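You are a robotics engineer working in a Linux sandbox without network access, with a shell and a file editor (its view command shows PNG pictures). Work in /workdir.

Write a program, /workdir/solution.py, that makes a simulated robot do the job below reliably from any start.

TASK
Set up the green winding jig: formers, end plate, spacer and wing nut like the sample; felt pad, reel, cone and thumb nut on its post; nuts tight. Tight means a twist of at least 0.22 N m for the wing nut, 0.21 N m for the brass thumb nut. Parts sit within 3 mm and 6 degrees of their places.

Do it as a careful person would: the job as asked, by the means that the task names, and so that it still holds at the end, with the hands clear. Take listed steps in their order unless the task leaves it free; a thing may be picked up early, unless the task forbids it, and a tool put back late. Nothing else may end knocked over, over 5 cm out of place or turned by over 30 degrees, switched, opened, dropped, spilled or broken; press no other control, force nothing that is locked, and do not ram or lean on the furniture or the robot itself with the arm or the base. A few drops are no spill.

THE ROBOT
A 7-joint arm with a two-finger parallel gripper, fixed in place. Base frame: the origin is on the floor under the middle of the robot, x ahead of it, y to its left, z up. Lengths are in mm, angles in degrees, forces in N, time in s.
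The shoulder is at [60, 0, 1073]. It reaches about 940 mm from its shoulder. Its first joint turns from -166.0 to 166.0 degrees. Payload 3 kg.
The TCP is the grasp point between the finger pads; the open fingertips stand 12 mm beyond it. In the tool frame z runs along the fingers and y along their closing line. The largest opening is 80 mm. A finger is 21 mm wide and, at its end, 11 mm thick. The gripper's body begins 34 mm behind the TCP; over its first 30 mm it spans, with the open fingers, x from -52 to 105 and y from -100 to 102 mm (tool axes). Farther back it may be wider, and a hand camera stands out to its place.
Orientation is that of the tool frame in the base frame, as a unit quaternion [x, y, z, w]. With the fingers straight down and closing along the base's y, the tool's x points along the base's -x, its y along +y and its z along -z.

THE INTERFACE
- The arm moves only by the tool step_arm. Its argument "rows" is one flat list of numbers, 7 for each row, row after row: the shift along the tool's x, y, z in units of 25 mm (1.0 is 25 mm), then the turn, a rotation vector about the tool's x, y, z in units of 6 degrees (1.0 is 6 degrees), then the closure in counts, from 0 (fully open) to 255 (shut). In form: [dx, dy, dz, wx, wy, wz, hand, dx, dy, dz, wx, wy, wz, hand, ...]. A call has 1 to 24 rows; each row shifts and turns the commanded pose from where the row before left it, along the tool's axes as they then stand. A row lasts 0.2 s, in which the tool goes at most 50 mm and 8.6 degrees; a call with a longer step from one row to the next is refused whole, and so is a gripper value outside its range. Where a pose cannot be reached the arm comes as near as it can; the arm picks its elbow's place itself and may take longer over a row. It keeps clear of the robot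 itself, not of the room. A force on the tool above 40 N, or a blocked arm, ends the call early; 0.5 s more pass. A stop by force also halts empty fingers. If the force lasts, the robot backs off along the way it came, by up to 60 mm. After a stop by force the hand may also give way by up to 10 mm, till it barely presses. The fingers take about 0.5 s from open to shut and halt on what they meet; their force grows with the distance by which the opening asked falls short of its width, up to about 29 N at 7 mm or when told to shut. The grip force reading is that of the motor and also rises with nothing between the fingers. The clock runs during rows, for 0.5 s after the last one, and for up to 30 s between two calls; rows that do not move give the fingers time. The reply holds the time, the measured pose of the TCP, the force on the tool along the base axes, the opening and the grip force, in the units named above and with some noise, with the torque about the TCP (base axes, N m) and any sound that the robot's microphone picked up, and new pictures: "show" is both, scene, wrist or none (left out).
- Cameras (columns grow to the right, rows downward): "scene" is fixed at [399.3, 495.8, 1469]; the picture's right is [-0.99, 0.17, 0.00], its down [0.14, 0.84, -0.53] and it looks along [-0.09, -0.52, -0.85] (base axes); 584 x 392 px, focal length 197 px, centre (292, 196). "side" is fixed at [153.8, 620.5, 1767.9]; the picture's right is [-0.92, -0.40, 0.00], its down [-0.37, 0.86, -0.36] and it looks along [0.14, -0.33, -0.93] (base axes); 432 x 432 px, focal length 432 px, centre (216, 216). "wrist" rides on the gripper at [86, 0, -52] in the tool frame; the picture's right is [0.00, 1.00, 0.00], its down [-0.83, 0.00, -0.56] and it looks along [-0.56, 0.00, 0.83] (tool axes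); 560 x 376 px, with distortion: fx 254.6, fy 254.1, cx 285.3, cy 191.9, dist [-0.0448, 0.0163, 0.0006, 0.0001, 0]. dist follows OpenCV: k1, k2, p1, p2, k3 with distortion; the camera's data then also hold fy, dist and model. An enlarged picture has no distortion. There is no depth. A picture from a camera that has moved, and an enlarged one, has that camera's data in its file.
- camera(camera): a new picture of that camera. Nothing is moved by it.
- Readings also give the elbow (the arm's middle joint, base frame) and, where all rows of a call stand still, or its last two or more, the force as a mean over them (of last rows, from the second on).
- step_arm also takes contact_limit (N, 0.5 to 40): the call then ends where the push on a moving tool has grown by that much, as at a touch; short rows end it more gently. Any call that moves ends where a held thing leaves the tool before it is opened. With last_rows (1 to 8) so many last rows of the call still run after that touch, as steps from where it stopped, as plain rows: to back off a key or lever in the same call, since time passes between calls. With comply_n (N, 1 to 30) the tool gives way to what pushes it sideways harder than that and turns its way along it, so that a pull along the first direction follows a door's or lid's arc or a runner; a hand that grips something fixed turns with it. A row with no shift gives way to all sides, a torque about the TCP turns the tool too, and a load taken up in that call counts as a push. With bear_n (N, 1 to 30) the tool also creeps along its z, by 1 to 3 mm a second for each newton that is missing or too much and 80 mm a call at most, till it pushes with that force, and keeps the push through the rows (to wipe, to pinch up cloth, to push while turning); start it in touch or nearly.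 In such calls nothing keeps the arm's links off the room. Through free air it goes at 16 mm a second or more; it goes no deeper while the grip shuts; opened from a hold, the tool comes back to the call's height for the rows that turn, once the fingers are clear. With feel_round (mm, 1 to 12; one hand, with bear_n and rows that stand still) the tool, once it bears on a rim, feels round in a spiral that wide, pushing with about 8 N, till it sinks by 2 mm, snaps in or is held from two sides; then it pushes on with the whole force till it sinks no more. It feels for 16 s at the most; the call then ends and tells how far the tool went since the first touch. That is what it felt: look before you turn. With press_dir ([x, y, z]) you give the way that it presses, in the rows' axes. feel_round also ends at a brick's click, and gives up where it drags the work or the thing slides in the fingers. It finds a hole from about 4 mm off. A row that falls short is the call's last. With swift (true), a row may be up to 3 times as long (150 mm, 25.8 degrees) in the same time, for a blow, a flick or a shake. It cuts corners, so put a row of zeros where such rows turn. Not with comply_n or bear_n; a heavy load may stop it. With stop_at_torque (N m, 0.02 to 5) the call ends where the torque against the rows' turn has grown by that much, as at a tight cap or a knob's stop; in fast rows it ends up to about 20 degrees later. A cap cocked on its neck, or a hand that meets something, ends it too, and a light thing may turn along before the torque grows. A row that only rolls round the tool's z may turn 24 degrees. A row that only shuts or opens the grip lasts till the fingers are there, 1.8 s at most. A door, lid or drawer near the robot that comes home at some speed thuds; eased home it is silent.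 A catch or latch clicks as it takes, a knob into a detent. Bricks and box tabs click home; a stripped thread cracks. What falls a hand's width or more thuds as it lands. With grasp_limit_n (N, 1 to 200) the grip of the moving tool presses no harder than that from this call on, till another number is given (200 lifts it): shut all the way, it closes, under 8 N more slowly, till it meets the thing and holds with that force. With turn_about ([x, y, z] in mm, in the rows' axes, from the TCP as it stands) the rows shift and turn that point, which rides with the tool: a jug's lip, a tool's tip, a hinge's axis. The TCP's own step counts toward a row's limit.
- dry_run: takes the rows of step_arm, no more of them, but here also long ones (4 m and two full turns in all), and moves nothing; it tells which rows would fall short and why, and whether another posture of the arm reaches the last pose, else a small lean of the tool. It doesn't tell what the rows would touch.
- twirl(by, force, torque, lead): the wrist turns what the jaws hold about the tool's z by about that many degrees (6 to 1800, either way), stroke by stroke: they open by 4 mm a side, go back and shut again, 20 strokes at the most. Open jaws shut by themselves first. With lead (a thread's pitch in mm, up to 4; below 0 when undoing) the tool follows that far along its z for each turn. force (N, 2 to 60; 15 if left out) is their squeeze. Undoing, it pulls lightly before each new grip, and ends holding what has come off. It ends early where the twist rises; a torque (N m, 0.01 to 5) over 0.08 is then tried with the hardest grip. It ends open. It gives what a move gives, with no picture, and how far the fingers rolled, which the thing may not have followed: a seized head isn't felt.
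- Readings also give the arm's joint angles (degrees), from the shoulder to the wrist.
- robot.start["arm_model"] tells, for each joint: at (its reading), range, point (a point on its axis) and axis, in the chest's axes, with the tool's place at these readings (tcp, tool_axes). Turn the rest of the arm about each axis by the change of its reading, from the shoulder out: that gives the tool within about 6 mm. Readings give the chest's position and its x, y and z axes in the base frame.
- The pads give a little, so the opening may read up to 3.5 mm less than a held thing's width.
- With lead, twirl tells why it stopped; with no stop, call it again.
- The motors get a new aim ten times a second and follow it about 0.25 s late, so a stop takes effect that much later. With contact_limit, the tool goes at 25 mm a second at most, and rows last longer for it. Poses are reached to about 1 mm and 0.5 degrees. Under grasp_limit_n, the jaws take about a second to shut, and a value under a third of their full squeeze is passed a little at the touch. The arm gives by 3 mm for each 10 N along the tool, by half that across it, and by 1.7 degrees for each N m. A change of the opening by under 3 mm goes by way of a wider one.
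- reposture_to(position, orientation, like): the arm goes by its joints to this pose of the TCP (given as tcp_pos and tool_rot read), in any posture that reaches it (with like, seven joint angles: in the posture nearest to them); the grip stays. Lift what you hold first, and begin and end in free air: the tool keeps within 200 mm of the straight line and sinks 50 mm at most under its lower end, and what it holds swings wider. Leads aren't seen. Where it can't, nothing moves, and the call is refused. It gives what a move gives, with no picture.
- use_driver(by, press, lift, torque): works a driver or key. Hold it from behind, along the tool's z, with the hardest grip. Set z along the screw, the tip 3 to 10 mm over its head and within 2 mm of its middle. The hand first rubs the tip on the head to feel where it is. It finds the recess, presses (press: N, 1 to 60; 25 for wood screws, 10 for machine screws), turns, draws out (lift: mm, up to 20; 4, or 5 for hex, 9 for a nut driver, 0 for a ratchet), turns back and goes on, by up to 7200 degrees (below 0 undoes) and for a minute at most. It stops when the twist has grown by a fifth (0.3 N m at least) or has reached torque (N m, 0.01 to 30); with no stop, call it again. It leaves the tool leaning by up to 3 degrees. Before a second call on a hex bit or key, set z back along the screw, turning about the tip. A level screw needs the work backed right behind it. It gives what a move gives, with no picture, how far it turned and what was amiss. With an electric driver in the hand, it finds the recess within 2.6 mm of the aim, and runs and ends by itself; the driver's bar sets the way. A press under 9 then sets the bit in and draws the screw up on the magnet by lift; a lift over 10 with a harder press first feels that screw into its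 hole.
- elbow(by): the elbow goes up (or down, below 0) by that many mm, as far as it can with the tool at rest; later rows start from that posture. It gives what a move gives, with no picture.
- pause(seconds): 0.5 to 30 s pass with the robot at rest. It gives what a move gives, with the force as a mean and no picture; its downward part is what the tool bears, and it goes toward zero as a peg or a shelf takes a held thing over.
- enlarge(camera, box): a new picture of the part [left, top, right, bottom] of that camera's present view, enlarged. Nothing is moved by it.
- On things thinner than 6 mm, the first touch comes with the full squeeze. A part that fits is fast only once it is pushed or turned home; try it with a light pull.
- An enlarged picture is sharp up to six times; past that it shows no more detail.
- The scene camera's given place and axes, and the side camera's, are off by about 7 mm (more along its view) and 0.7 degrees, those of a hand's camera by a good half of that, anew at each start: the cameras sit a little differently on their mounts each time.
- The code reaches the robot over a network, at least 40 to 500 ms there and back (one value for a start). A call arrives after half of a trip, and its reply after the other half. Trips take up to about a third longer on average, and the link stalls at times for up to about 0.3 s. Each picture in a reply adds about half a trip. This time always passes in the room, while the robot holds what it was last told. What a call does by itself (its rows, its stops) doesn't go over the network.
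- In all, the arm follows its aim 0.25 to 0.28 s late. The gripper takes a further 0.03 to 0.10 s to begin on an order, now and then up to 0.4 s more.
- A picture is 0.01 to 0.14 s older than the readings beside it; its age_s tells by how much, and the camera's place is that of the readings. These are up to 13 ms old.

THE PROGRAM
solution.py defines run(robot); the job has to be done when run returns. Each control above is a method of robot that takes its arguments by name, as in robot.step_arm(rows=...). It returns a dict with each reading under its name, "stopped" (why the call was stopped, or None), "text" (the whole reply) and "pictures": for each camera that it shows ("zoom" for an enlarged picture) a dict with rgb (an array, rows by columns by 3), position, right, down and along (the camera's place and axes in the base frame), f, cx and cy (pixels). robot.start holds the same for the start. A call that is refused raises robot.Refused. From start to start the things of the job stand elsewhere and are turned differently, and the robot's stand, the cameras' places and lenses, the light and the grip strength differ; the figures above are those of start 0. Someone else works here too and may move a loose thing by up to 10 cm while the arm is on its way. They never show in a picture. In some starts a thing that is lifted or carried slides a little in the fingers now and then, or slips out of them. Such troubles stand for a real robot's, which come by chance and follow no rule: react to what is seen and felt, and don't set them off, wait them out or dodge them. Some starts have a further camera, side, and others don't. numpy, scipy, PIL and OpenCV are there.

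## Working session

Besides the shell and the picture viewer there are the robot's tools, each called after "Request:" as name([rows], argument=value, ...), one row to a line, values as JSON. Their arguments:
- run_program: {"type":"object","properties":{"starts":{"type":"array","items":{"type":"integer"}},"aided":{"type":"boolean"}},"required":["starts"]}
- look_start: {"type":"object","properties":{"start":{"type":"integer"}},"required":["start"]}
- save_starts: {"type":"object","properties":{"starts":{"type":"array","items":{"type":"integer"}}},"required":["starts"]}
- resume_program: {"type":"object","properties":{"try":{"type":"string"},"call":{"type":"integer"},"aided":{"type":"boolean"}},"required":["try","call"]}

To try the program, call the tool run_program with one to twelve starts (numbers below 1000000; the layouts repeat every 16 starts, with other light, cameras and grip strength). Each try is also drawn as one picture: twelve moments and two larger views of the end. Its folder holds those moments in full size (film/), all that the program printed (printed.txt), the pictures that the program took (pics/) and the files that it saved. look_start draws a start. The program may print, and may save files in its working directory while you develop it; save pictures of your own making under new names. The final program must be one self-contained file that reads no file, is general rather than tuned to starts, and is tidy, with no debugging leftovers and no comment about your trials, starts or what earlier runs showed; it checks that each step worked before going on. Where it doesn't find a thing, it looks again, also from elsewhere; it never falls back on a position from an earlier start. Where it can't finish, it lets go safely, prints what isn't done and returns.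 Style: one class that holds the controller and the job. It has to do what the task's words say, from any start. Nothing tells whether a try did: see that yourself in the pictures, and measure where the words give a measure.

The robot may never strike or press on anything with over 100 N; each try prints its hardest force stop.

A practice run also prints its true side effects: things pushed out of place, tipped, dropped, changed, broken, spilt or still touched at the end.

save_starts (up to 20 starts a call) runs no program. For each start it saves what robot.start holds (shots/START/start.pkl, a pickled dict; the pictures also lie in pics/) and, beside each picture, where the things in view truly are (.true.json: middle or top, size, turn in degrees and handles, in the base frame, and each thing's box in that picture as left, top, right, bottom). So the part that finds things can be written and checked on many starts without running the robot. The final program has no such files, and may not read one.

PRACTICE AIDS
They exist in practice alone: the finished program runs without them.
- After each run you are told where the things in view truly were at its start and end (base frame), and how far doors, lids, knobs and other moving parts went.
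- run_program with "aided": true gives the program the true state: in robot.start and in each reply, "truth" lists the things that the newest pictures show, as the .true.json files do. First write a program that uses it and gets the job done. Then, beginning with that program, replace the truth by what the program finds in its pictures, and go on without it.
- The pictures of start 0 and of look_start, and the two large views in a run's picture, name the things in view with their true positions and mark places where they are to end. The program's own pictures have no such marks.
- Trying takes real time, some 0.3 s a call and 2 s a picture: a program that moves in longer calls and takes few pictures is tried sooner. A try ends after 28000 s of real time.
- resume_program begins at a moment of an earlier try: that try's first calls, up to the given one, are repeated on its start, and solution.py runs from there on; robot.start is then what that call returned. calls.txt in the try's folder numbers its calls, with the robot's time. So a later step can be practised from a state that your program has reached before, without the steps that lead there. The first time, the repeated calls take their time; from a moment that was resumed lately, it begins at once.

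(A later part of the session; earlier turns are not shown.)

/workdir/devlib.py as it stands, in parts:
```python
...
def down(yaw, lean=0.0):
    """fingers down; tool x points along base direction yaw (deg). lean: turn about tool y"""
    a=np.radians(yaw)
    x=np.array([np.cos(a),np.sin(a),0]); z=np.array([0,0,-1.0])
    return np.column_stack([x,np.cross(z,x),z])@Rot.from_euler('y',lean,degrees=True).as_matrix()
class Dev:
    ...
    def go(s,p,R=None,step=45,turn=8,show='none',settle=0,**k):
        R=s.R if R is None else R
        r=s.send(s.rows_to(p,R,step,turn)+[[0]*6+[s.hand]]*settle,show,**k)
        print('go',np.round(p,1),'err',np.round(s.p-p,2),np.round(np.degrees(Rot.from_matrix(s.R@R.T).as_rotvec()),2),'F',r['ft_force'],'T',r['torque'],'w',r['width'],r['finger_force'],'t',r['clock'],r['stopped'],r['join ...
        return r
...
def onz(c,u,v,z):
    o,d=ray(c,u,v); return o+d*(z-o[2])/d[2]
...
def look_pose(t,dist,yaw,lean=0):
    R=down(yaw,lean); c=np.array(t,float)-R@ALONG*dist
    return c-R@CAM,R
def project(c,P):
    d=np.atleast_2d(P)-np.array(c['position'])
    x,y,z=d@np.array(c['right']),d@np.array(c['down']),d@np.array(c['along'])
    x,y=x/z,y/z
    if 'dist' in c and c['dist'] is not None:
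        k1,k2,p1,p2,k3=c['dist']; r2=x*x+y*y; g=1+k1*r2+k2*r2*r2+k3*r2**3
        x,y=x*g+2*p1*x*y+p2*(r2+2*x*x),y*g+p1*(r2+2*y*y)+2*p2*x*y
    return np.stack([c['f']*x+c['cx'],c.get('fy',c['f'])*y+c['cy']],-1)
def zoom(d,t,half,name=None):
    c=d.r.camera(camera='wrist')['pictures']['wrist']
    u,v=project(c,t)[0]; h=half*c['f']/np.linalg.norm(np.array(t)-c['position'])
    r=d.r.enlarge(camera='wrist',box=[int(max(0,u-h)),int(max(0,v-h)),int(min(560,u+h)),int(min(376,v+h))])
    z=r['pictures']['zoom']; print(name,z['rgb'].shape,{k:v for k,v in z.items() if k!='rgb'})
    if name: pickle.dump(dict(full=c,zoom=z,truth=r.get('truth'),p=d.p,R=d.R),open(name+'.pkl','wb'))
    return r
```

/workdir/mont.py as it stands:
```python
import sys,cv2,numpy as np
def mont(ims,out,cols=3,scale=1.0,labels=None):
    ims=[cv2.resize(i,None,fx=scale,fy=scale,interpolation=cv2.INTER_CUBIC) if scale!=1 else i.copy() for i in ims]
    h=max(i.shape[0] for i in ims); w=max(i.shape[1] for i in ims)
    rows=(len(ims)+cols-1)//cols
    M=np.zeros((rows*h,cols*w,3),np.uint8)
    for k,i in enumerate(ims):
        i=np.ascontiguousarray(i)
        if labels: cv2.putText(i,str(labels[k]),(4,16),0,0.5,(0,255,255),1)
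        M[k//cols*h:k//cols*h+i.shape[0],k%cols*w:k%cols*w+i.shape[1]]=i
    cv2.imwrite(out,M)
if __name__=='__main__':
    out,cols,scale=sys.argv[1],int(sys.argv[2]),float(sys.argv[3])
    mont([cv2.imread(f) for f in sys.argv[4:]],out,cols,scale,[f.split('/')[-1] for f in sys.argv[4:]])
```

View /workdir/tmp/m.png

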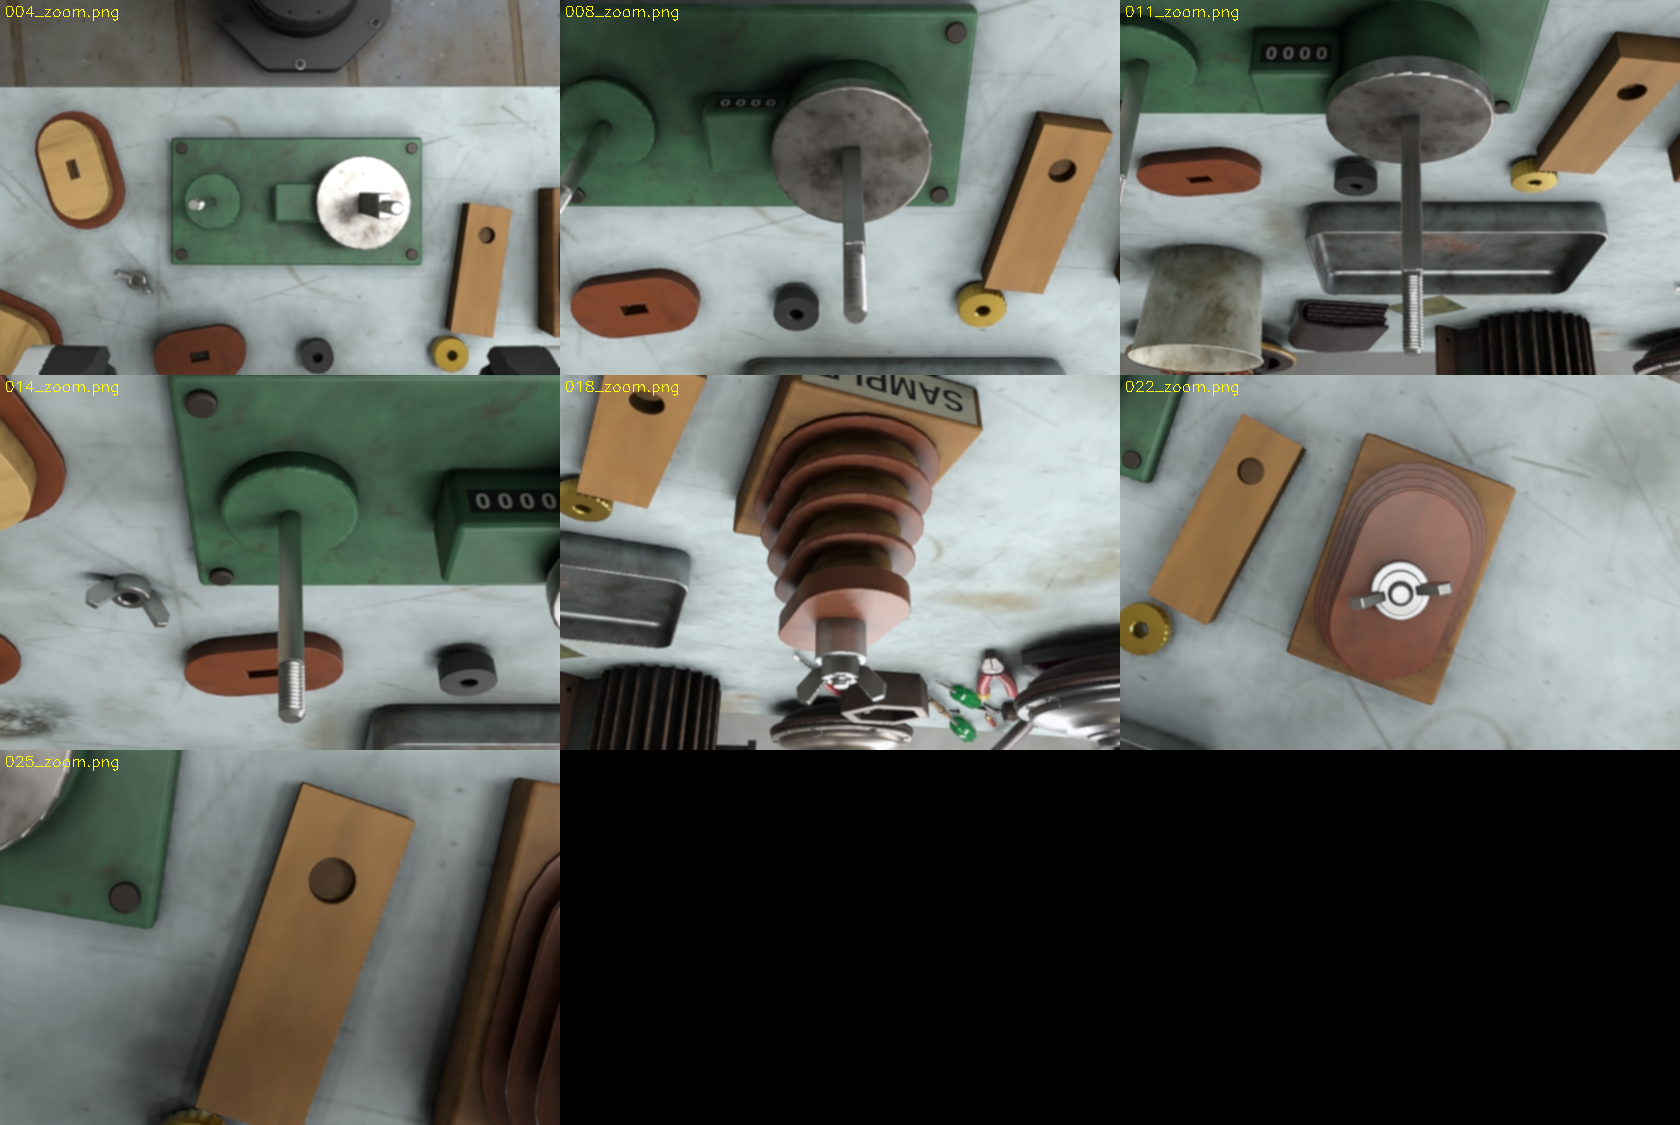

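```bash
cd /workdir; cat >> devlib.py <<'EOF'
class Kin:
    def __init__(s,st):
        m=st['arm_model']; s.at=np.array(m['at']); s.rng=np.array(m['range']); s.pt=np.array(m['point'])+[0,0,1073]; s.ax=np.array(m['axis'])
        s.ax/=np.linalg.norm(s.ax,axis=1)[:,None]
        s.tcp=np.array(m['tcp'])+[0,0,1073]; s.R=np.array(m['tool_axes']).T
    def fk(s,q):
        R=np.eye(3); t=np.zeros(3); pts=[]; axs=[]
        for i in range(7):
            p=R@s.pt[i]+t; a=R@s.ax[i]; pts.append(p); axs.append(a)
            Ri=Rot.from_rotvec(a*np.radians(q[i]-s.at[i])).as_matrix()
            R=Ri@R; t=Ri@(t-p)+p
        return R@s.tcp+t,R@s.R,np.array(pts),np.array(axs)
def truth(r):
    return {t['name']:t for t in r['truth']}
EOF
cat > solution.py <<'EOF'
import sys; sys.path.insert(0,'/workdir')
from devlib import *
def run(robot):
    d=Dev(robot); T=truth(robot.start)
    for name in ['black cone','brass thumb nut','wing nut','aluminium spacer']:
        t=np.array(T[name]['centre']); az=np.degrees(np.arctan2(t[1],t[0]-60))
        for k,(dyaw,lean,dist) in enumerate([(0,30,175),(0,-20,190),(90,-20,190)]):
            p,R=look_pose(t,dist,az+180+dyaw,lean)
            d.go([d.p[0],d.p[1],max(d.p[2],990)])
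            try:
                d.go([p[0],p[1],990],R)
                d.go(p,R,settle=1)
                zoom(d,t,28,name.split()[-2]+str(k))
            except robot.Refused as e: print(e)
EOF
```

```text
(no output)
```

Request:
run_program(starts=[2,4], aided=true)

```text
start 2: the program ran to its end; ended at 70 s after 60 calls; force stops 2, the hardest at 40 N; side effects: none; picture: runs/005_start2/film.png
truly, at the start (base frame, mm): largest former middle [701.0, -307.0, 767.0], turned -93.0 degrees; large former middle [825.0, -70.0, 767.0], turned -59.0 degrees; small former middle [692.0, -468.0, 767.0], turned 180.0 degrees; smallest former middle [689.0, -166.0, 767.0], turned 83.0 degrees; end plate middle [807.0, 101.0, 765.0], turned -162.0 degrees; aluminium spacer middle [697.0, -98.0, 768.0], turned 125.0 degrees; red felt pad middle [773.0, -495.0, 764.0], turned -141.0 degrees; copper reel middle [792.0, -415.0, 782.0], turned -82.0 degrees; black cone middle [844.0, 62.0, 773.0], turned 53.0 degrees; wing nut middle [799.0, -221.0, 768.0], turned 49.0 degrees; brass thumb nut middle [768.0, 186.0, 767.0], turned -114.0 degrees
truly, at the end (base frame, mm): largest former middle [701.0, -307.0, 767.0], turned -93.0 degrees; large former middle [825.0, -70.0, 767.0], turned -59.0 degrees; small former middle [692.0, -468.0, 767.0], turned 180.0 degrees; smallest former middle [689.0, -166.0, 767.0], turned 83.0 degrees; end plate middle [807.0, 101.0, 765.0], turned -162.0 degrees; aluminium spacer middle [697.0, -98.0, 768.0], turned 125.0 degrees; red felt pad middle [773.0, -495.0, 764.0], turned -141.0 degrees; copper reel middle [792.0, -415.0, 782.0], turned -82.0 degrees; black cone middle [844.0, 62.0, 773.0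], turned 53.0 degrees; wing nut middle [799.0, -221.0, 768.0], turned 49.0 degrees; brass thumb nut middle [768.0, 186.0, 767.0], turned -114.0 degrees; plastic tub middle [1000.0, -60.0, 803.0], turned 90.0 degrees; oil can middle [905.0, -440.0, 853.0], turned 110.0 degrees; cone holder middle [690.0, 220.0, 768.0], turned 0.0 degrees; rewound fan stator middle [1050.0, -300.0, 837.0], turned 160.0 degrees; rewound fan bottom cover middle [1050.0, -300.0, 778.0], turned 160.0 degrees
.2901, -0.003 ]), 'down': array([0.1685, 0.5645, 0.8081]), 'along': array([ 0.2361,  0.7728, -0.5891]), 'f': 1287.7, 'cx': 273.7, 'cy': 182.1, 'age_s': 0.088}
go [ 782.5 -275.6  990. ] err [0.7 0.  1.2] [-0.09 -0.07 -0.02] F [-0.7, -0.4, 0.5] T [-0.01, 0.01, -0.01] w 80.0 0.0 t 51.0 None [-33.6, 53.1, 15.9, 51.4, 7.0, 78.8, -98.3]
go [ 732.2 -103.4  990. ] err [-0.98  0.41  0.3 ] [ 0.08 -0.37  0.29] F [0.4, 0.8, 1.0] T [0.0, -0.14, 0.01] w 80.0 0.0 t 54.9 None [-4.4, 62.9, -14.1, 29.8, 11.0, 117.7, -3.3]
go [ 732.2 -103.4  854.5] err [ 0.62 -0.09 -1.7 ] [ 0.26  0.2  -0.1 ] F [-0.8, 0.3, -0.5] T [0.01, -0.01, 0.0] w 80.0 0.0 t 56.6 None [-3.3, 65.0, -12.0, 46.1, 10.0, 99.9, -3.5]
aluminium0 (375, 560, 3) {'position': array([686.1, -96.6, 942.2]), 'right': array([0.1531, 0.9882, 0.0035]), 'down': array([ 0.9856, -0.153 ,  0.0722]), 'along': array([ 0.0719, -0.0076, -0.9973]), 'f': 1160.8, 'cx': 285.9, 'cy': 201.1, 'age_s': 0.089}
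go [ 732.8 -103.5  990. ] err [-1.8  0.8  0. ] [-0.17 -0.32 -0.09] F [0.2, 0.2, -0.8] T [0.03, 0.01, 0.03] w 80.0 0.1 t 59.1 None [-6.1, 63.3, -9.1, 28.5, 7.5, 118.4, -1.7]
go [642.1 -89.6 990. ] err [1.8  0.05 1.6 ] [-0.23  0.37 -0.39] F [-0.4, -0.1, 0.0] T [0.0, -0.04, 0.02] w 80.0 0.0 t 61.5 None [9.4, 6.1, -18.0, 130.8, 3.3, 23.7, -2.0]
go [642.1 -89.6 859.6] err [ 0.   -0.25  1.26] [0.21 0.   0.28] F [0.6, 1.1, -0.5] T [0.02, -0.03, -0.04] w 80.0 0.1 t 62.9 None [1.5, 22.3, -7.8, 131.8, 18.6, 6.5, -14.8]
aluminium1 (375, 560, 3) {'position': array([544.9, -75.5, 880.7]), 'right': array([0.1462, 0.9892, 0.0051]), 'down': array([ 0.5777, -0.0895,  0.8113]), 'along': array([ 0.8031, -0.1156, -0.5846]), 'f': 1268.9, 'cx': 286.4, 'cy': 199.6, 'age_s': 0.092}
go [642.1 -89.8 990. ] err [ 0.2  0.3 -1.1] [ 0.01  0.11 -0.  ] F [-0.2, 0.2, -0.4] T [-0.01, -0.01, 0.04] w 80.0 0.2 t 64.6 None [9.4, 6.1, -18.0, 131.3, 5.1, 23.0, -4.0]
go [ 688.6 -152.9  990. ] err [-0.55  0.1   0.1 ] [-0.07  0.02  0.27] F [0.1, 0.4, 1.1] T [-0.01, 0.0, 0.01] w 80.0 0.1 t 67.7 None [-11.0, 23.7, -8.7, 98.5, 25.8, 64.2, -113.1]
go [ 688.6 -152.9  859.6] err [ 1.45 -0.2   1.26] [ 0.02 -0.03  0.01] F [-0.6, -0.5, -0.8] T [-0.01, 0.0, 0.02] w 80.0 0.1 t 69.2 None [-12.6, 34.8, -5.8, 100.9, 30.0, 51.6, -119.0]
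aluminium2 (375, 560, 3) {'position': array([ 675.8, -251.2,  880.9]), 'right': array([-0.9885,  0.1511, -0.0016]), 'down': array([0.0871, 0.5785, 0.8111]), 'along': array([ 0.1236,  0.8016, -0.5849]), 'f': 1286.2, 'cx': 266.0, 'cy': 197.2, 'age_s': 0.068}

start 4: the program ran to its end; ended at 84 s after 60 calls; force stops 1, the hardest at 45 N; side effects: none; picture: runs/005_start4/film.png
truly, at the start (base frame, mm): largest former middle [301.0, 535.0, 767.0], turned 57.0 degrees; large former middle [200.0, 454.0, 767.0], turned -116.0 degrees; small former middle [366.0, 240.0, 767.0], turned -55.0 degrees; smallest former middle [287.0, 330.0, 767.0], turned -54.0 degrees; end plate middle [394.0, 429.0, 765.0], turned -46.0 degrees; aluminium spacer middle [122.0, 390.0, 768.0], turned 160.0 degrees; red felt pad middle [486.0, 261.0, 764.0], turned 5.0 degrees; copper reel middle [455.0, 152.0, 782.0], turned 114.0 degrees; black cone middle [43.0, 686.0, 768.0], turned 64.0 degrees; wing nut middle [215.0, 609.0, 768.0], turned 125.0 degrees; brass thumb nut middle [149.0, 479.0, 775.0], turned -114.0 degrees; oil can middle [562.0, 364.0, 853.0], turned 155.0 degrees
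truly, at the end (base frame, mm): largest former middle [301.0, 535.0, 767.0], turned 57.0 degrees; large former middle [200.0, 454.0, 767.0], turned -116.0 degrees; small former middle [366.0, 240.0, 767.0], turned -55.0 degrees; smallest former middle [287.0, 330.0, 767.0], turned -54.0 degrees; end plate middle [394.0, 429.0, 765.0], turned -46.0 degrees; aluminium spacer middle [122.0, 390.0, 768.0], turned 160.0 degrees; red felt pad middle [486.0, 261.0, 764.0], turned 5.0 degrees; copper reel middle [455.0, 152.0, 782.0], turned 114.0 degrees; black cone middle [43.0, 686.0, 768.0], turned 64.0 degrees; wing nut middle [215.0, 609.0, 768.0], turned 125.0 degrees; brass thumb nut middle [149.0, 479.0, 775.0], turned -114.0 degrees; oil can middle [562.0, 364.0, 853.0], turned 155.0 degrees; plastic tub middle [361.0, 700.0, 803.0], turned 135.0 degrees; cone holder middle [-57.0, 679.0, 768.0], turned 45.0 degrees; rewound fan stator middle [566.0, 566.0, 837.0], turned -155.0 degrees; rewound fan bottom cover middle [566.0, 566.0, 778.0], turned -155.0 degrees
2, -0.003 ]), 'down': array([-0.571 ,  0.1427,  0.8084]), 'along': array([-0.7831,  0.201 , -0.5886]), 'f': 1305.6, 'cx': 258.4, 'cy': 184.6, 'age_s': 0.023}
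go [271.7 598.1 990. ] err [-0.7  0.   0. ] [-0.02 -0.13  0.01] F [-1.2, -0.2, -0.2] T [0.0, 0.04, 0.01] w 79.8 0.0 t 64.5 None [72.2, 21.5, -7.2, 101.8, 24.9, 62.8, -113.0]
go [127.6 425.2 990. ] err [-1.89 -2.96 -2.1 ] [ 0.24 -0.11 -0.09] F [-0.1, 0.5, -0.2] T [0.01, -0.02, 0.03] w 79.8 0.1 t 67.7 None [88.6, 3.3, -7.6, 124.8, 0.4, 81.6, -0.1]
go [127.6 425.2 854.5] err [-0.09 -0.76  1.1 ] [-0.16  0.24  0.15] F [-0.6, 0.6, -0.3] T [0.02, -0.01, 0.0] w 79.8 0.0 t 69.2 None [91.9, 17.8, -11.0, 128.3, 3.6, 64.5, -3.1]
aluminium0 (375, 560, 3) {'position': array([120.8, 375.9, 944.6]), 'right': array([-0.9882,  0.1534,  0.0039]), 'down': array([0.1532, 0.9855, 0.0723]), 'along': array([ 0.0072,  0.0721, -0.9973]), 'f': 1175.3, 'cx': 281.2, 'cy': 180.2, 'age_s': 0.043}
go [127.5 424.4 990. ] err [ 0.6 -0.4 -0.7] [ 0.26  0.04 -0.1 ] F [-0.2, 0.0, -0.3] T [0.0, -0.02, 0.03] w 79.8 0.0 t 71.4 None [90.5, 3.7, -9.8, 124.2, 0.6, 82.1, -0.8]
go [113.3 335.1 990. ] err [0.62 2.56 2.2 ] [-0.08 -0.03 -0.11] F [-0.2, 0.0, 0.1] T [0.0, 0.03, 0.02] w 79.8 0.0 t 73.7 None [97.2, -42.5, -23.7, 173.8, -30.5, 29.1, 20.2]
go [113.3 335.1 859.6] err [ 1.72 -1.14  6.26] [-0.31  0.01  0.22] F [1.1, 0.9, -0.6] T [0.02, 0.01, -0.03] w 79.8 0.0 t 75.8 None [94.3, -2.6, -32.2, 162.2, -105.4, -5.1, 87.0]
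aluminium1 (375, 560, 3) {'position': array([100.5, 235.7, 886.3]), 'right': array([-0.9882,  0.1529, -0.0021]), 'down': array([0.0883, 0.582 , 0.8084]), 'along': array([ 0.1247,  0.7987, -0.5886]), 'f': 1304.1, 'cx': 263.4, 'cy': 215.5, 'age_s': 0.044}
go [115. 334. 990.] err [ 0.   1.6 -0.1] [ 0.16 -0.01  0.  ] F [0.1, 0.2, -0.1] T [0.04, -0.01, -0.02] w 79.8 0.1 t 78.8 None [109.4, -47.2, -39.4, 172.3, -48.2, 35.6, 31.3]
go [176.9 381.3 990. ] err [-2.06 -2.48  0.5 ] [0.09 0.33 0.17] F [0.3, -0.1, 0.7] T [-0.02, -0.02, 0.03] w 79.8 0.2 t 82.0 None [142.5, -61.9, -74.9, 147.2, -42.7, 65.6, -68.4]
go [176.9 381.3 859.6] err [ 2.84  1.42 -1.44] [-0.27 -0.11 -0.35] F [-0.9, -0.4, -1.0] T [0.0, 0.03, -0.03] w 79.8 0.0 t 83.5 None [153.4, -57.9, -99.2, 148.5, -57.4, 48.9, -67.4]
aluminium2 (375, 560, 3) {'position': array([277.9, 366.1, 878.3]), 'right': array([-0.163 , -0.9866,  0.0035]), 'down': array([-0.58  ,  0.0987,  0.8086]), 'along': array([-0.7981,  0.1298, -0.5884]), 'f': 1286.2, 'cx': 271.1, 'cy': 166.9, 'age_s': 0.035}
```

```bash
cd /workdir; grep -E "^go" runs/005_start[24]/printed.txt | grep -v None | cut -c1-400; python3 mont.py tmp/m.png 3 0.8 runs/005_start2/pics/*zoom*.png; python3 mont.py tmp/m2.png 3 0.8 runs/005_start4/pics/*zoom*.png
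```

```text
runs/005_start2/printed.txt:go [714.3 171.9 858.6] err [ 0.93 -1.19 29.16] [-0.38 -0.02  0.03] F [-1.8, 0.3, 3.3] T [-0.14, 0.04, -0.12] w 80.0 0.1 t 26.2 stopped in row 4: the force on the tool passed its limit at 40 N (the readings are from after the stop); the commanded pose is now the measured one [15.8, 29.2, -1.2, 113.6, 0.6, 17.3, -0.5]
runs/005_start2/printed.txt:go [782.1 132.3 858.6] err [-0.11 -1.27 12.56] [-0.25  0.85 -0.05] F [1.0, 0.0, 2.6] T [-0.06, 0.23, 0.1] w 80.0 0.0 t 32.4 stopped in row 4: the force on the tool passed its limit at 40 N (the readings are from after the stop); the commanded pose is now the measured one [-8.1, 50.7, 20.1, 74.9, 4.8, 60.3, -101.5]
runs/005_start4/printed.txt:go [ 44.4 630.5 859.6] err [-0.18  0.63 24.76] [0.03 0.24 0.02] F [0.3, -2.5, 3.3] T [-0.02, 0.08, 0.04] w 80.1 0.1 t 13.2 stopped in row 4: the force on the tool passed its limit at 45 N (the readings are from after the stop); the commanded pose is now the measured one [70.6, 25.4, 18.8, 122.8, -25.3, 14.3, 18.4]
```

View /workdir/tmp/m.png

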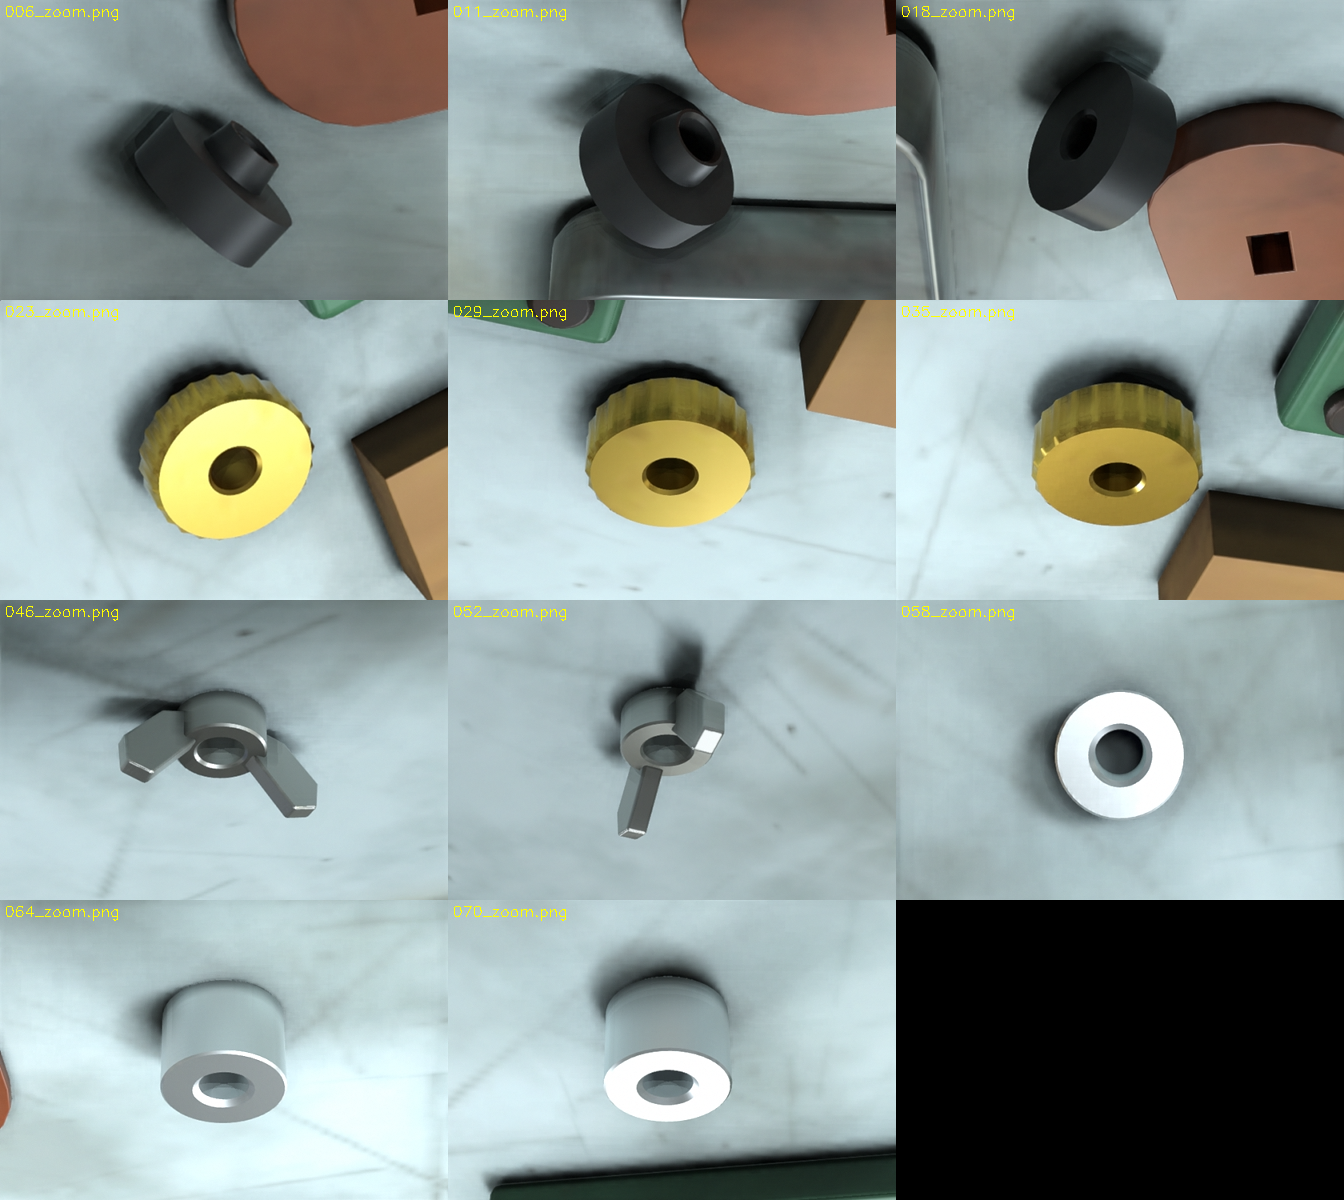

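View /workdir/tmp/m2.png

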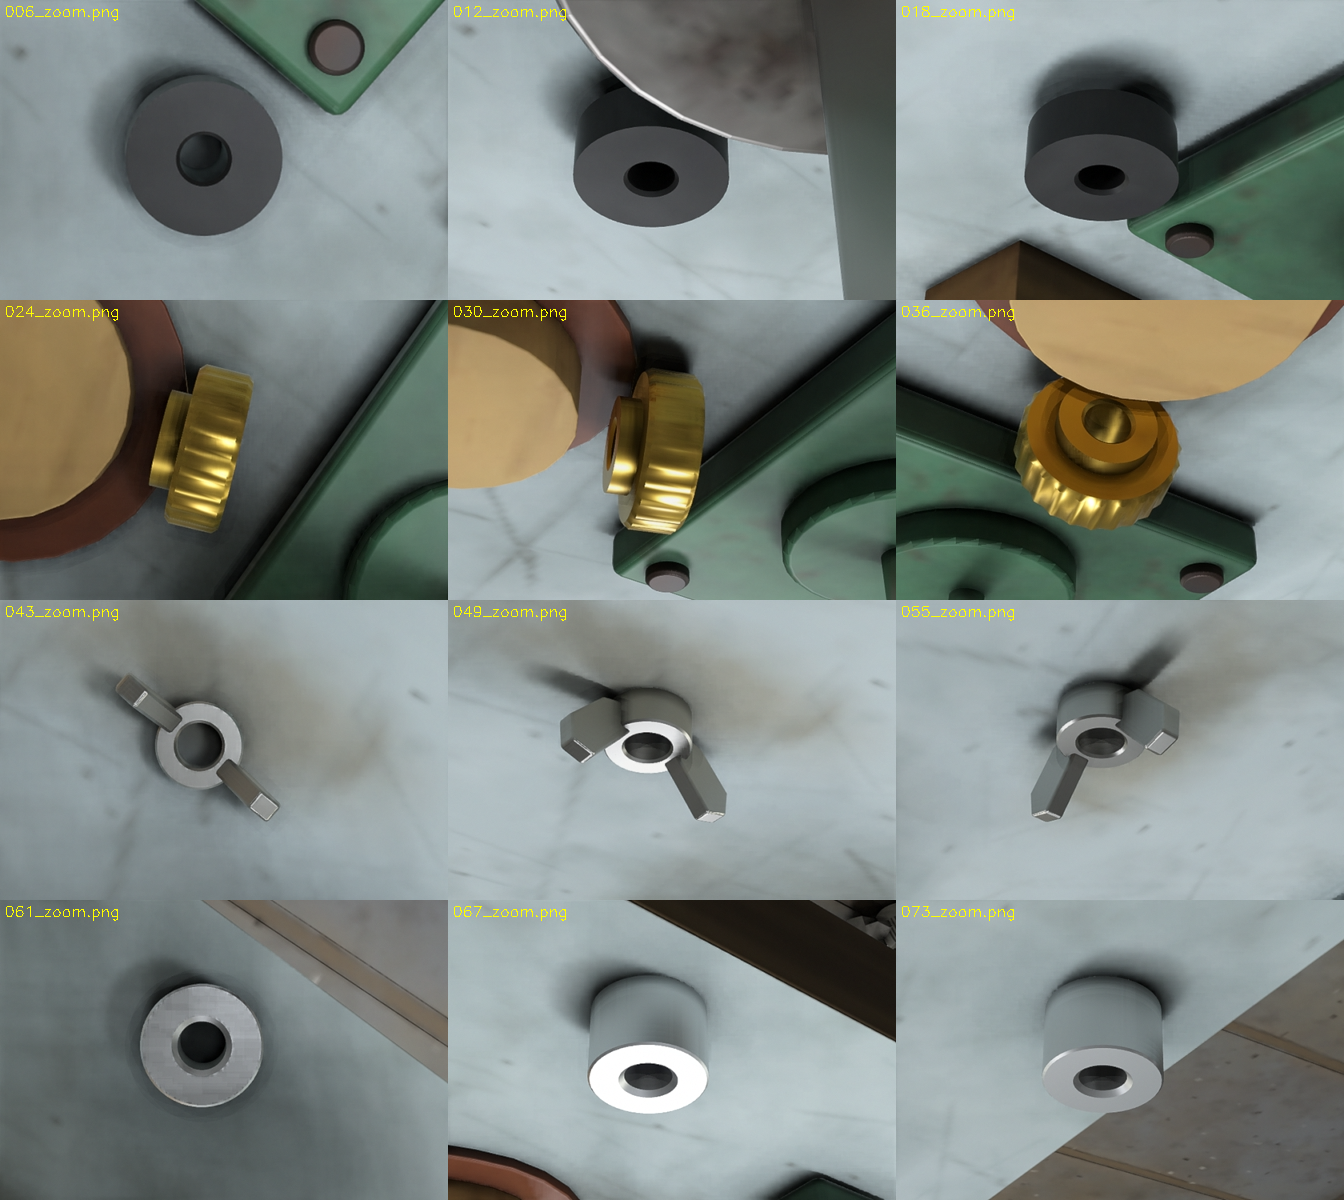

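```bash
cd /workdir; python3 -c "
from devlib import *
s=pickle.load(open('shots/2/start.pkl','rb'))['pictures']['side']
for n,(u,v,z) in dict(sp=(511,1322,812),post=(442,1273,780),holder=(573,1371,776),sample=(615,1447,776)).items():
  print(n,onz(s,(u)/1.8,(v-778)/1.8,z))
s=pickle.load(open('shots/13/start.pkl','rb'))['pictures']['side']
for n,(u,v,z) in dict(sp=(1106,203,812),post=(1162,283,780)).items():
  print(n,onz(s,(u-778)/1.8,(v)/1.8,z))
"
cat > solution.py <<'EOF'
import sys; sys.path.insert(0,'/workdir')
from devlib import *
def run(robot):
    d=Dev(robot)
    s2=robot.start['tcp_pos'][1]<0
    sp=np.array([650,110,860.]) if s2 else np.array([245,425,860.]); post=np.array([650,-10,810.]) if s2 else np.array([330,340,810.])
    az=0 if s2 else 45
    mid=(sp+post)/2; mid[2]=800
    k=0
    for dyaw,lean,dist in [(0,20,320),(0,0,330),(0,-15,370),(-45,0,330),(-90,0,330),(-90,20,320),(45,10,320),(90,0,330),(90,-15,370),(135,0,330),(180,0,330),(180,25,320)]:
        p,R=look_pose(mid,dist,az+180+dyaw,lean)
        d.go(p,R,settle=2,turn=6)
        zoom(d,sp,75,'sp%d'%k); zoom(d,post,65,'po%d'%k); k+=1
    for yaw in (90,0):
        d.go([mid[0]-60,mid[1]-60,1100],down(az+180+yaw))
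        for cam in ('scene','side'):
            c=robot.camera(camera=cam)['pictures'][cam]
            q=d.p+[0,0,60]; u,v=project(c,q)[0]; h=160*c['f']/np.linalg.norm(q-c['position'])
            try: robot.enlarge(camera=cam,box=[int(u-h),int(v-h),int(u+h),int(v+h)])
            except robot.Refused as e: print(e)
EOF
```

```text
sp [683.60193041 103.73762156 812.        ]
post [678.48593469 -12.81371246 780.        ]
holder [681.17700499 212.09867771 776.        ]
sample [731.43618875 309.44958987 776.        ]
sp [260.9342605  423.53137551 812.        ]
post [345.53998443 341.49752463 780.        ]
```

```bash
cd /workdir; sed -i 's/\[650,110,860.\]/[684,104,860.]/; s/\[650,-10,810.\]/[680,-13,810.]/; s/\[245,425,860.\]/[261,423,860.]/; s/\[330,340,810.\]/[345,341,810.]/' solution.py
```

```text
(no output)
```

Request:
run_program(starts=[13])

```text
start 13: the program ran to its end; ended at 46 s after 71 calls; force stops 0; side effects: none; picture: runs/006_start13/film.png
truly, at the start (base frame, mm): largest former middle [599.0, 107.0, 767.0], turned -51.0 degrees; large former middle [429.0, 237.0, 767.0], turned 104.0 degrees; small former middle [665.0, 29.0, 767.0], turned -58.0 degrees; smallest former middle [566.0, 217.0, 767.0], turned -50.0 degrees; end plate middle [448.0, 420.0, 765.0], turned 9.0 degrees; aluminium spacer middle [315.0, 256.0, 768.0], turned 38.0 degrees; red felt pad middle [652.0, 199.0, 764.0], turned -45.0 degrees; copper reel middle [556.0, 334.0, 782.0], turned -138.0 degrees; black cone middle [350.0, 527.0, 768.0], turned 57.0 degrees; wing nut middle [522.0, 148.0, 768.0], turned 157.0 degrees; brass thumb nut middle [91.0, 525.0, 767.0], turned 105.0 degrees; cone holder middle [191.0, 502.0, 768.0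], turned 45.0 degrees; sample former set middle [159.0, 605.0, 823.0], turned -45.0 degrees
truly, at the end (base frame, mm): largest former middle [599.0, 107.0, 767.0], turned -51.0 degrees; large former middle [429.0, 237.0, 767.0], turned 104.0 degrees; small former middle [665.0, 29.0, 767.0], turned -58.0 degrees; smallest former middle [566.0, 217.0, 767.0], turned -50.0 degrees; end plate middle [448.0, 420.0, 765.0], turned 9.0 degrees; aluminium spacer middle [315.0, 256.0, 768.0], turned 38.0 degrees; red felt pad middle [652.0, 199.0, 764.0], turned -45.0 degrees; copper reel middle [556.0, 334.0, 782.0], turned -138.0 degrees; black cone middle [350.0, 527.0, 768.0], turned 57.0 degrees; wing nut middle [522.0, 148.0, 768.0], turned 157.0 degrees; brass thumb nut middle [91.0, 525.0, 767.0], turned 105.0 degrees; cone holder middle [191.0, 502.0, 768.0], turned 45.0 degrees; sample former set middle [159.0, 605.0, 823.0], turned -45.0 degrees
029}
go [ 402.6  382.  1020.9] err [1.01 0.4  0.52] [-0.11 -0.11 -0.23] F [0.4, 0.4, -1.7] T [0.01, -0.01, 0.02] w 79.8 0.2 t 32.4 None [141.6, -48.6, -81.6, 125.3, -51.0, 73.1, -95.7]
sp9 (375, 560, 3) {'position': array([ 489.5,  382.8, 1074.3]), 'right': array([-0.0061, -1.    ,  0.002 ]), 'down': array([-0.8283,  0.0062,  0.5603]), 'along': array([-0.5603,  0.0018, -0.8284]), 'f': 784.6, 'cx': 382.6, 'cy': 9.0, 'age_s': 0.037}
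po9 (375, 560, 3) {'position': array([ 489.5,  382.8, 1074.2]), 'right': array([-0.0062, -1.    ,  0.0019]), 'down': array([-0.8282,  0.0063,  0.5604]), 'along': array([-0.5604,  0.0019, -0.8283]), 'f': 868.4, 'cx': 158.5, 'cy': 272.1, 'age_s': 0.037}
go [ 373.4  452.4 1020.9] err [-1.42 -0.72 -0.48] [0.   0.   0.28] F [0.1, 0.0, 0.1] T [-0.02, -0.04, -0.03] w 79.8 0.1 t 35.6 None [156.9, -55.2, -84.7, 117.8, -56.6, 78.5, -132.4]
sp10 (375, 560, 3) {'position': array([ 432.2,  513.7, 1073.2]), 'right': array([ 7.096e-01, -7.046e-01,  4.000e-04]), 'down': array([-0.5828, -0.5866,  0.5623]), 'along': array([-0.396 , -0.3992, -0.827 ]), 'f': 708.4, 'cx': 429.0, 'cy': 103.9, 'age_s': 0.048}
po10 (375, 560, 3) {'position': array([ 432.2,  513.6, 1073.1]), 'right': array([ 7.095e-01, -7.047e-01,  4.000e-04]), 'down': array([-0.5829, -0.5866,  0.5623]), 'along': array([-0.396 , -0.3992, -0.827 ]), 'f': 937.5, 'cx': 106.5, 'cy': 178.0, 'age_s': 0.024}
go [ 299.7  378.7 1032.4] err [-0.09  0.61 -0.1 ] [ 0.11  0.19 -0.17] F [-0.2, 0.0, -0.8] T [0.0, 0.05, 0.0] w 79.8 0.1 t 38.3 None [128.4, -58.6, -65.8, 150.7, -77.8, 60.8, -114.8]
sp11 (375, 560, 3) {'position': array([ 339. ,  419.4, 1116.4]), 'right': array([ 0.7042, -0.71  , -0.0032]), 'down': array([-0.7003, -0.6956,  0.1603]), 'along': array([-0.1161, -0.1106, -0.9871]), 'f': 662.7, 'cx': 426.0, 'cy': 161.0, 'age_s': 0.033}
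po11 (375, 560, 3) {'position': array([ 339. ,  419.4, 1116.4]), 'right': array([ 0.7042, -0.7099, -0.0032]), 'down': array([-0.7003, -0.6955,  0.1605]), 'along': array([-0.1162, -0.1108, -0.9871]), 'f': 900.9, 'cx': 104.3, 'cy': 185.7, 'age_s': 0.033}
go [ 243.  322. 1100.] err [ 0.2  0.3 -0.4] [ 0.17 -0.19 -0.03] F [-0.5, 0.2, 0.6] T [-0.03, 0.03, 0.01] w 79.8 0.1 t 41.9 None [119.0, -51.9, -47.5, 143.9, -36.3, 79.1, -42.1]
-40 is not a number from 0 to 432
go [ 243.  322. 1100.] err [ 0.5  0.  -0.3] [-0.11 -0.04 -0.08] F [0.7, 0.1, -0.5] T [-0.01, 0.01, 0.0] w 79.8 0.0 t 45.5 None [99.3, -39.9, -33.6, 145.3, -22.1, 71.1, 35.0]
-40 is not a number from 0 to 432
```

```bash
cd /workdir; R=$(ls -d runs/*_start13 | tail -1); grep -E "^go" $R/printed.txt | cut -c1-250;  python3 mont.py tmp/m.png 5 0.6 $R/pics/*zoom*.png
```

```text
go [ 292.   371.  1031.9] err [ 0.02  0.12 -0.23] [-0.07  0.06  0.16] F [-0.2, 0.3, -0.8] T [-0.01, -0.01, -0.02] w 79.8 0.1 t 2.8 None [59.1, -4.6, -2.8, 127.4, 3.8, 76.9, 9.9]
go [ 232.6  311.6 1020.9] err [ 0.02  1.12 -0.88] [-0.11 -0.04  0.03] F [-0.1, -0.5, 0.2] T [0.02, 0.01, -0.01] w 79.8 0.0 t 5.2 None [61.4, -30.5, -0.2, 156.6, -0.3, 54.0, 16.3]
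go [ 173.1  252.1 1013.7] err [-0.74 -0.54  0.4 ] [-0.05  0.19 -0.18] F [-0.1, 0.1, 0.3] T [-0.01, -0.01, 0.03] w 79.8 0.1 t 8.1 None [113.0, -80.1, -46.2, 173.6, -59.2, 78.0, 65.6]
go [ 203.4  382.  1020.9] err [-0.11  0.1   1.62] [ 0.23 -0.23  0.11] F [0.0, 0.1, 0.1] T [-0.01, -0.03, -0.01] w 79.8 0.1 t 11.3 None [133.9, -42.8, -60.5, 145.7, -40.9, 65.1, 101.2]
go [ 232.6  452.4 1020.9] err [ 0.22 -0.32 -0.48] [ 0.    0.   -0.18] F [0.2, 0.5, 0.3] T [0.04, -0.01, 0.03] w 79.8 0.1 t 14.5 None [103.5, -8.7, -33.8, 134.9, -6.1, 52.5, 118.9]
go [ 292.   393.  1031.9] err [0.72 0.18 0.17] [ 0.09  0.05 -0.06] F [1.0, 0.2, 0.0] T [0.02, 0.0, -0.01] w 79.8 0.0 t 16.9 None [100.0, -20.0, -45.3, 142.4, 7.6, 48.2, 96.2]
go [ 303.   326.4 1025.7] err [-0.1   0.12 -0.5 ] [-0.06  0.01  0.08] F [-0.1, -0.6, 0.3] T [0.0, -0.03, -0.01] w 79.8 0.1 t 23.7 None [116.8, -30.7, -57.1, 140.4, -31.4, 71.0, -10.2]
go [ 373.4  311.6 1020.9] err [-0.62 -0.78  0.32] [-0.3  -0.12 -0.03] F [-1.1, -0.1, -0.1] T [0.01, 0.01, 0.01] w 79.8 0.0 t 27.0 None [119.7, -43.6, -68.7, 139.4, -44.4, 67.5, -56.3]
go [ 432.9  252.1 1013.7] err [ 0.24  0.36 -0.  ] [0.12 0.25 0.06] F [-0.5, -0.5, -0.1] T [-0.01, 0.0, -0.02] w 79.8 0.0 t 29.2 None [113.4, -55.2, -76.4, 136.3, -41.2, 68.2, -70.9]
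go [ 402.6  382.  1020.9] err [1.01 0.4  0.52] [-0.11 -0.11 -0.23] F [0.4, 0.4, -1.7] T [0.01, -0.01, 0.02] w 79.8 0.2 t 32.4 None [141.6, -48.6, -81.6, 125.3, -51.0, 73.1, -95.7]
go [ 373.4  452.4 1020.9] err [-1.42 -0.72 -0.48] [0.   0.   0.28] F [0.1, 0.0, 0.1] T [-0.02, -0.04, -0.03] w 79.8 0.1 t 35.6 None [156.9, -55.2, -84.7, 117.8, -56.6, 78.5, -132.4]
go [ 299.7  378.7 1032.4] err [-0.09  0.61 -0.1 ] [ 0.11  0.19 -0.17] F [-0.2, 0.0, -0.8] T [0.0, 0.05, 0.0] w 79.8 0.1 t 38.3 None [128.4, -58.6, -65.8, 150.7, -77.8, 60.8, -114.8]
go [ 243.  322. 1100.] err [ 0.2  0.3 -0.4] [ 0.17 -0.19 -0.03] F [-0.5, 0.2, 0.6] T [-0.03, 0.03, 0.01] w 79.8 0.1 t 41.9 None [119.0, -51.9, -47.5, 143.9, -36.3, 79.1, -42.1]
go [ 243.  322. 1100.] err [ 0.5  0.  -0.3] [-0.11 -0.04 -0.08] F [0.7, 0.1, -0.5] T [-0.01, 0.01, 0.0] w 79.8 0.0 t 45.5 None [99.3, -39.9, -33.6, 145.3, -22.1, 71.1, 35.0]
```

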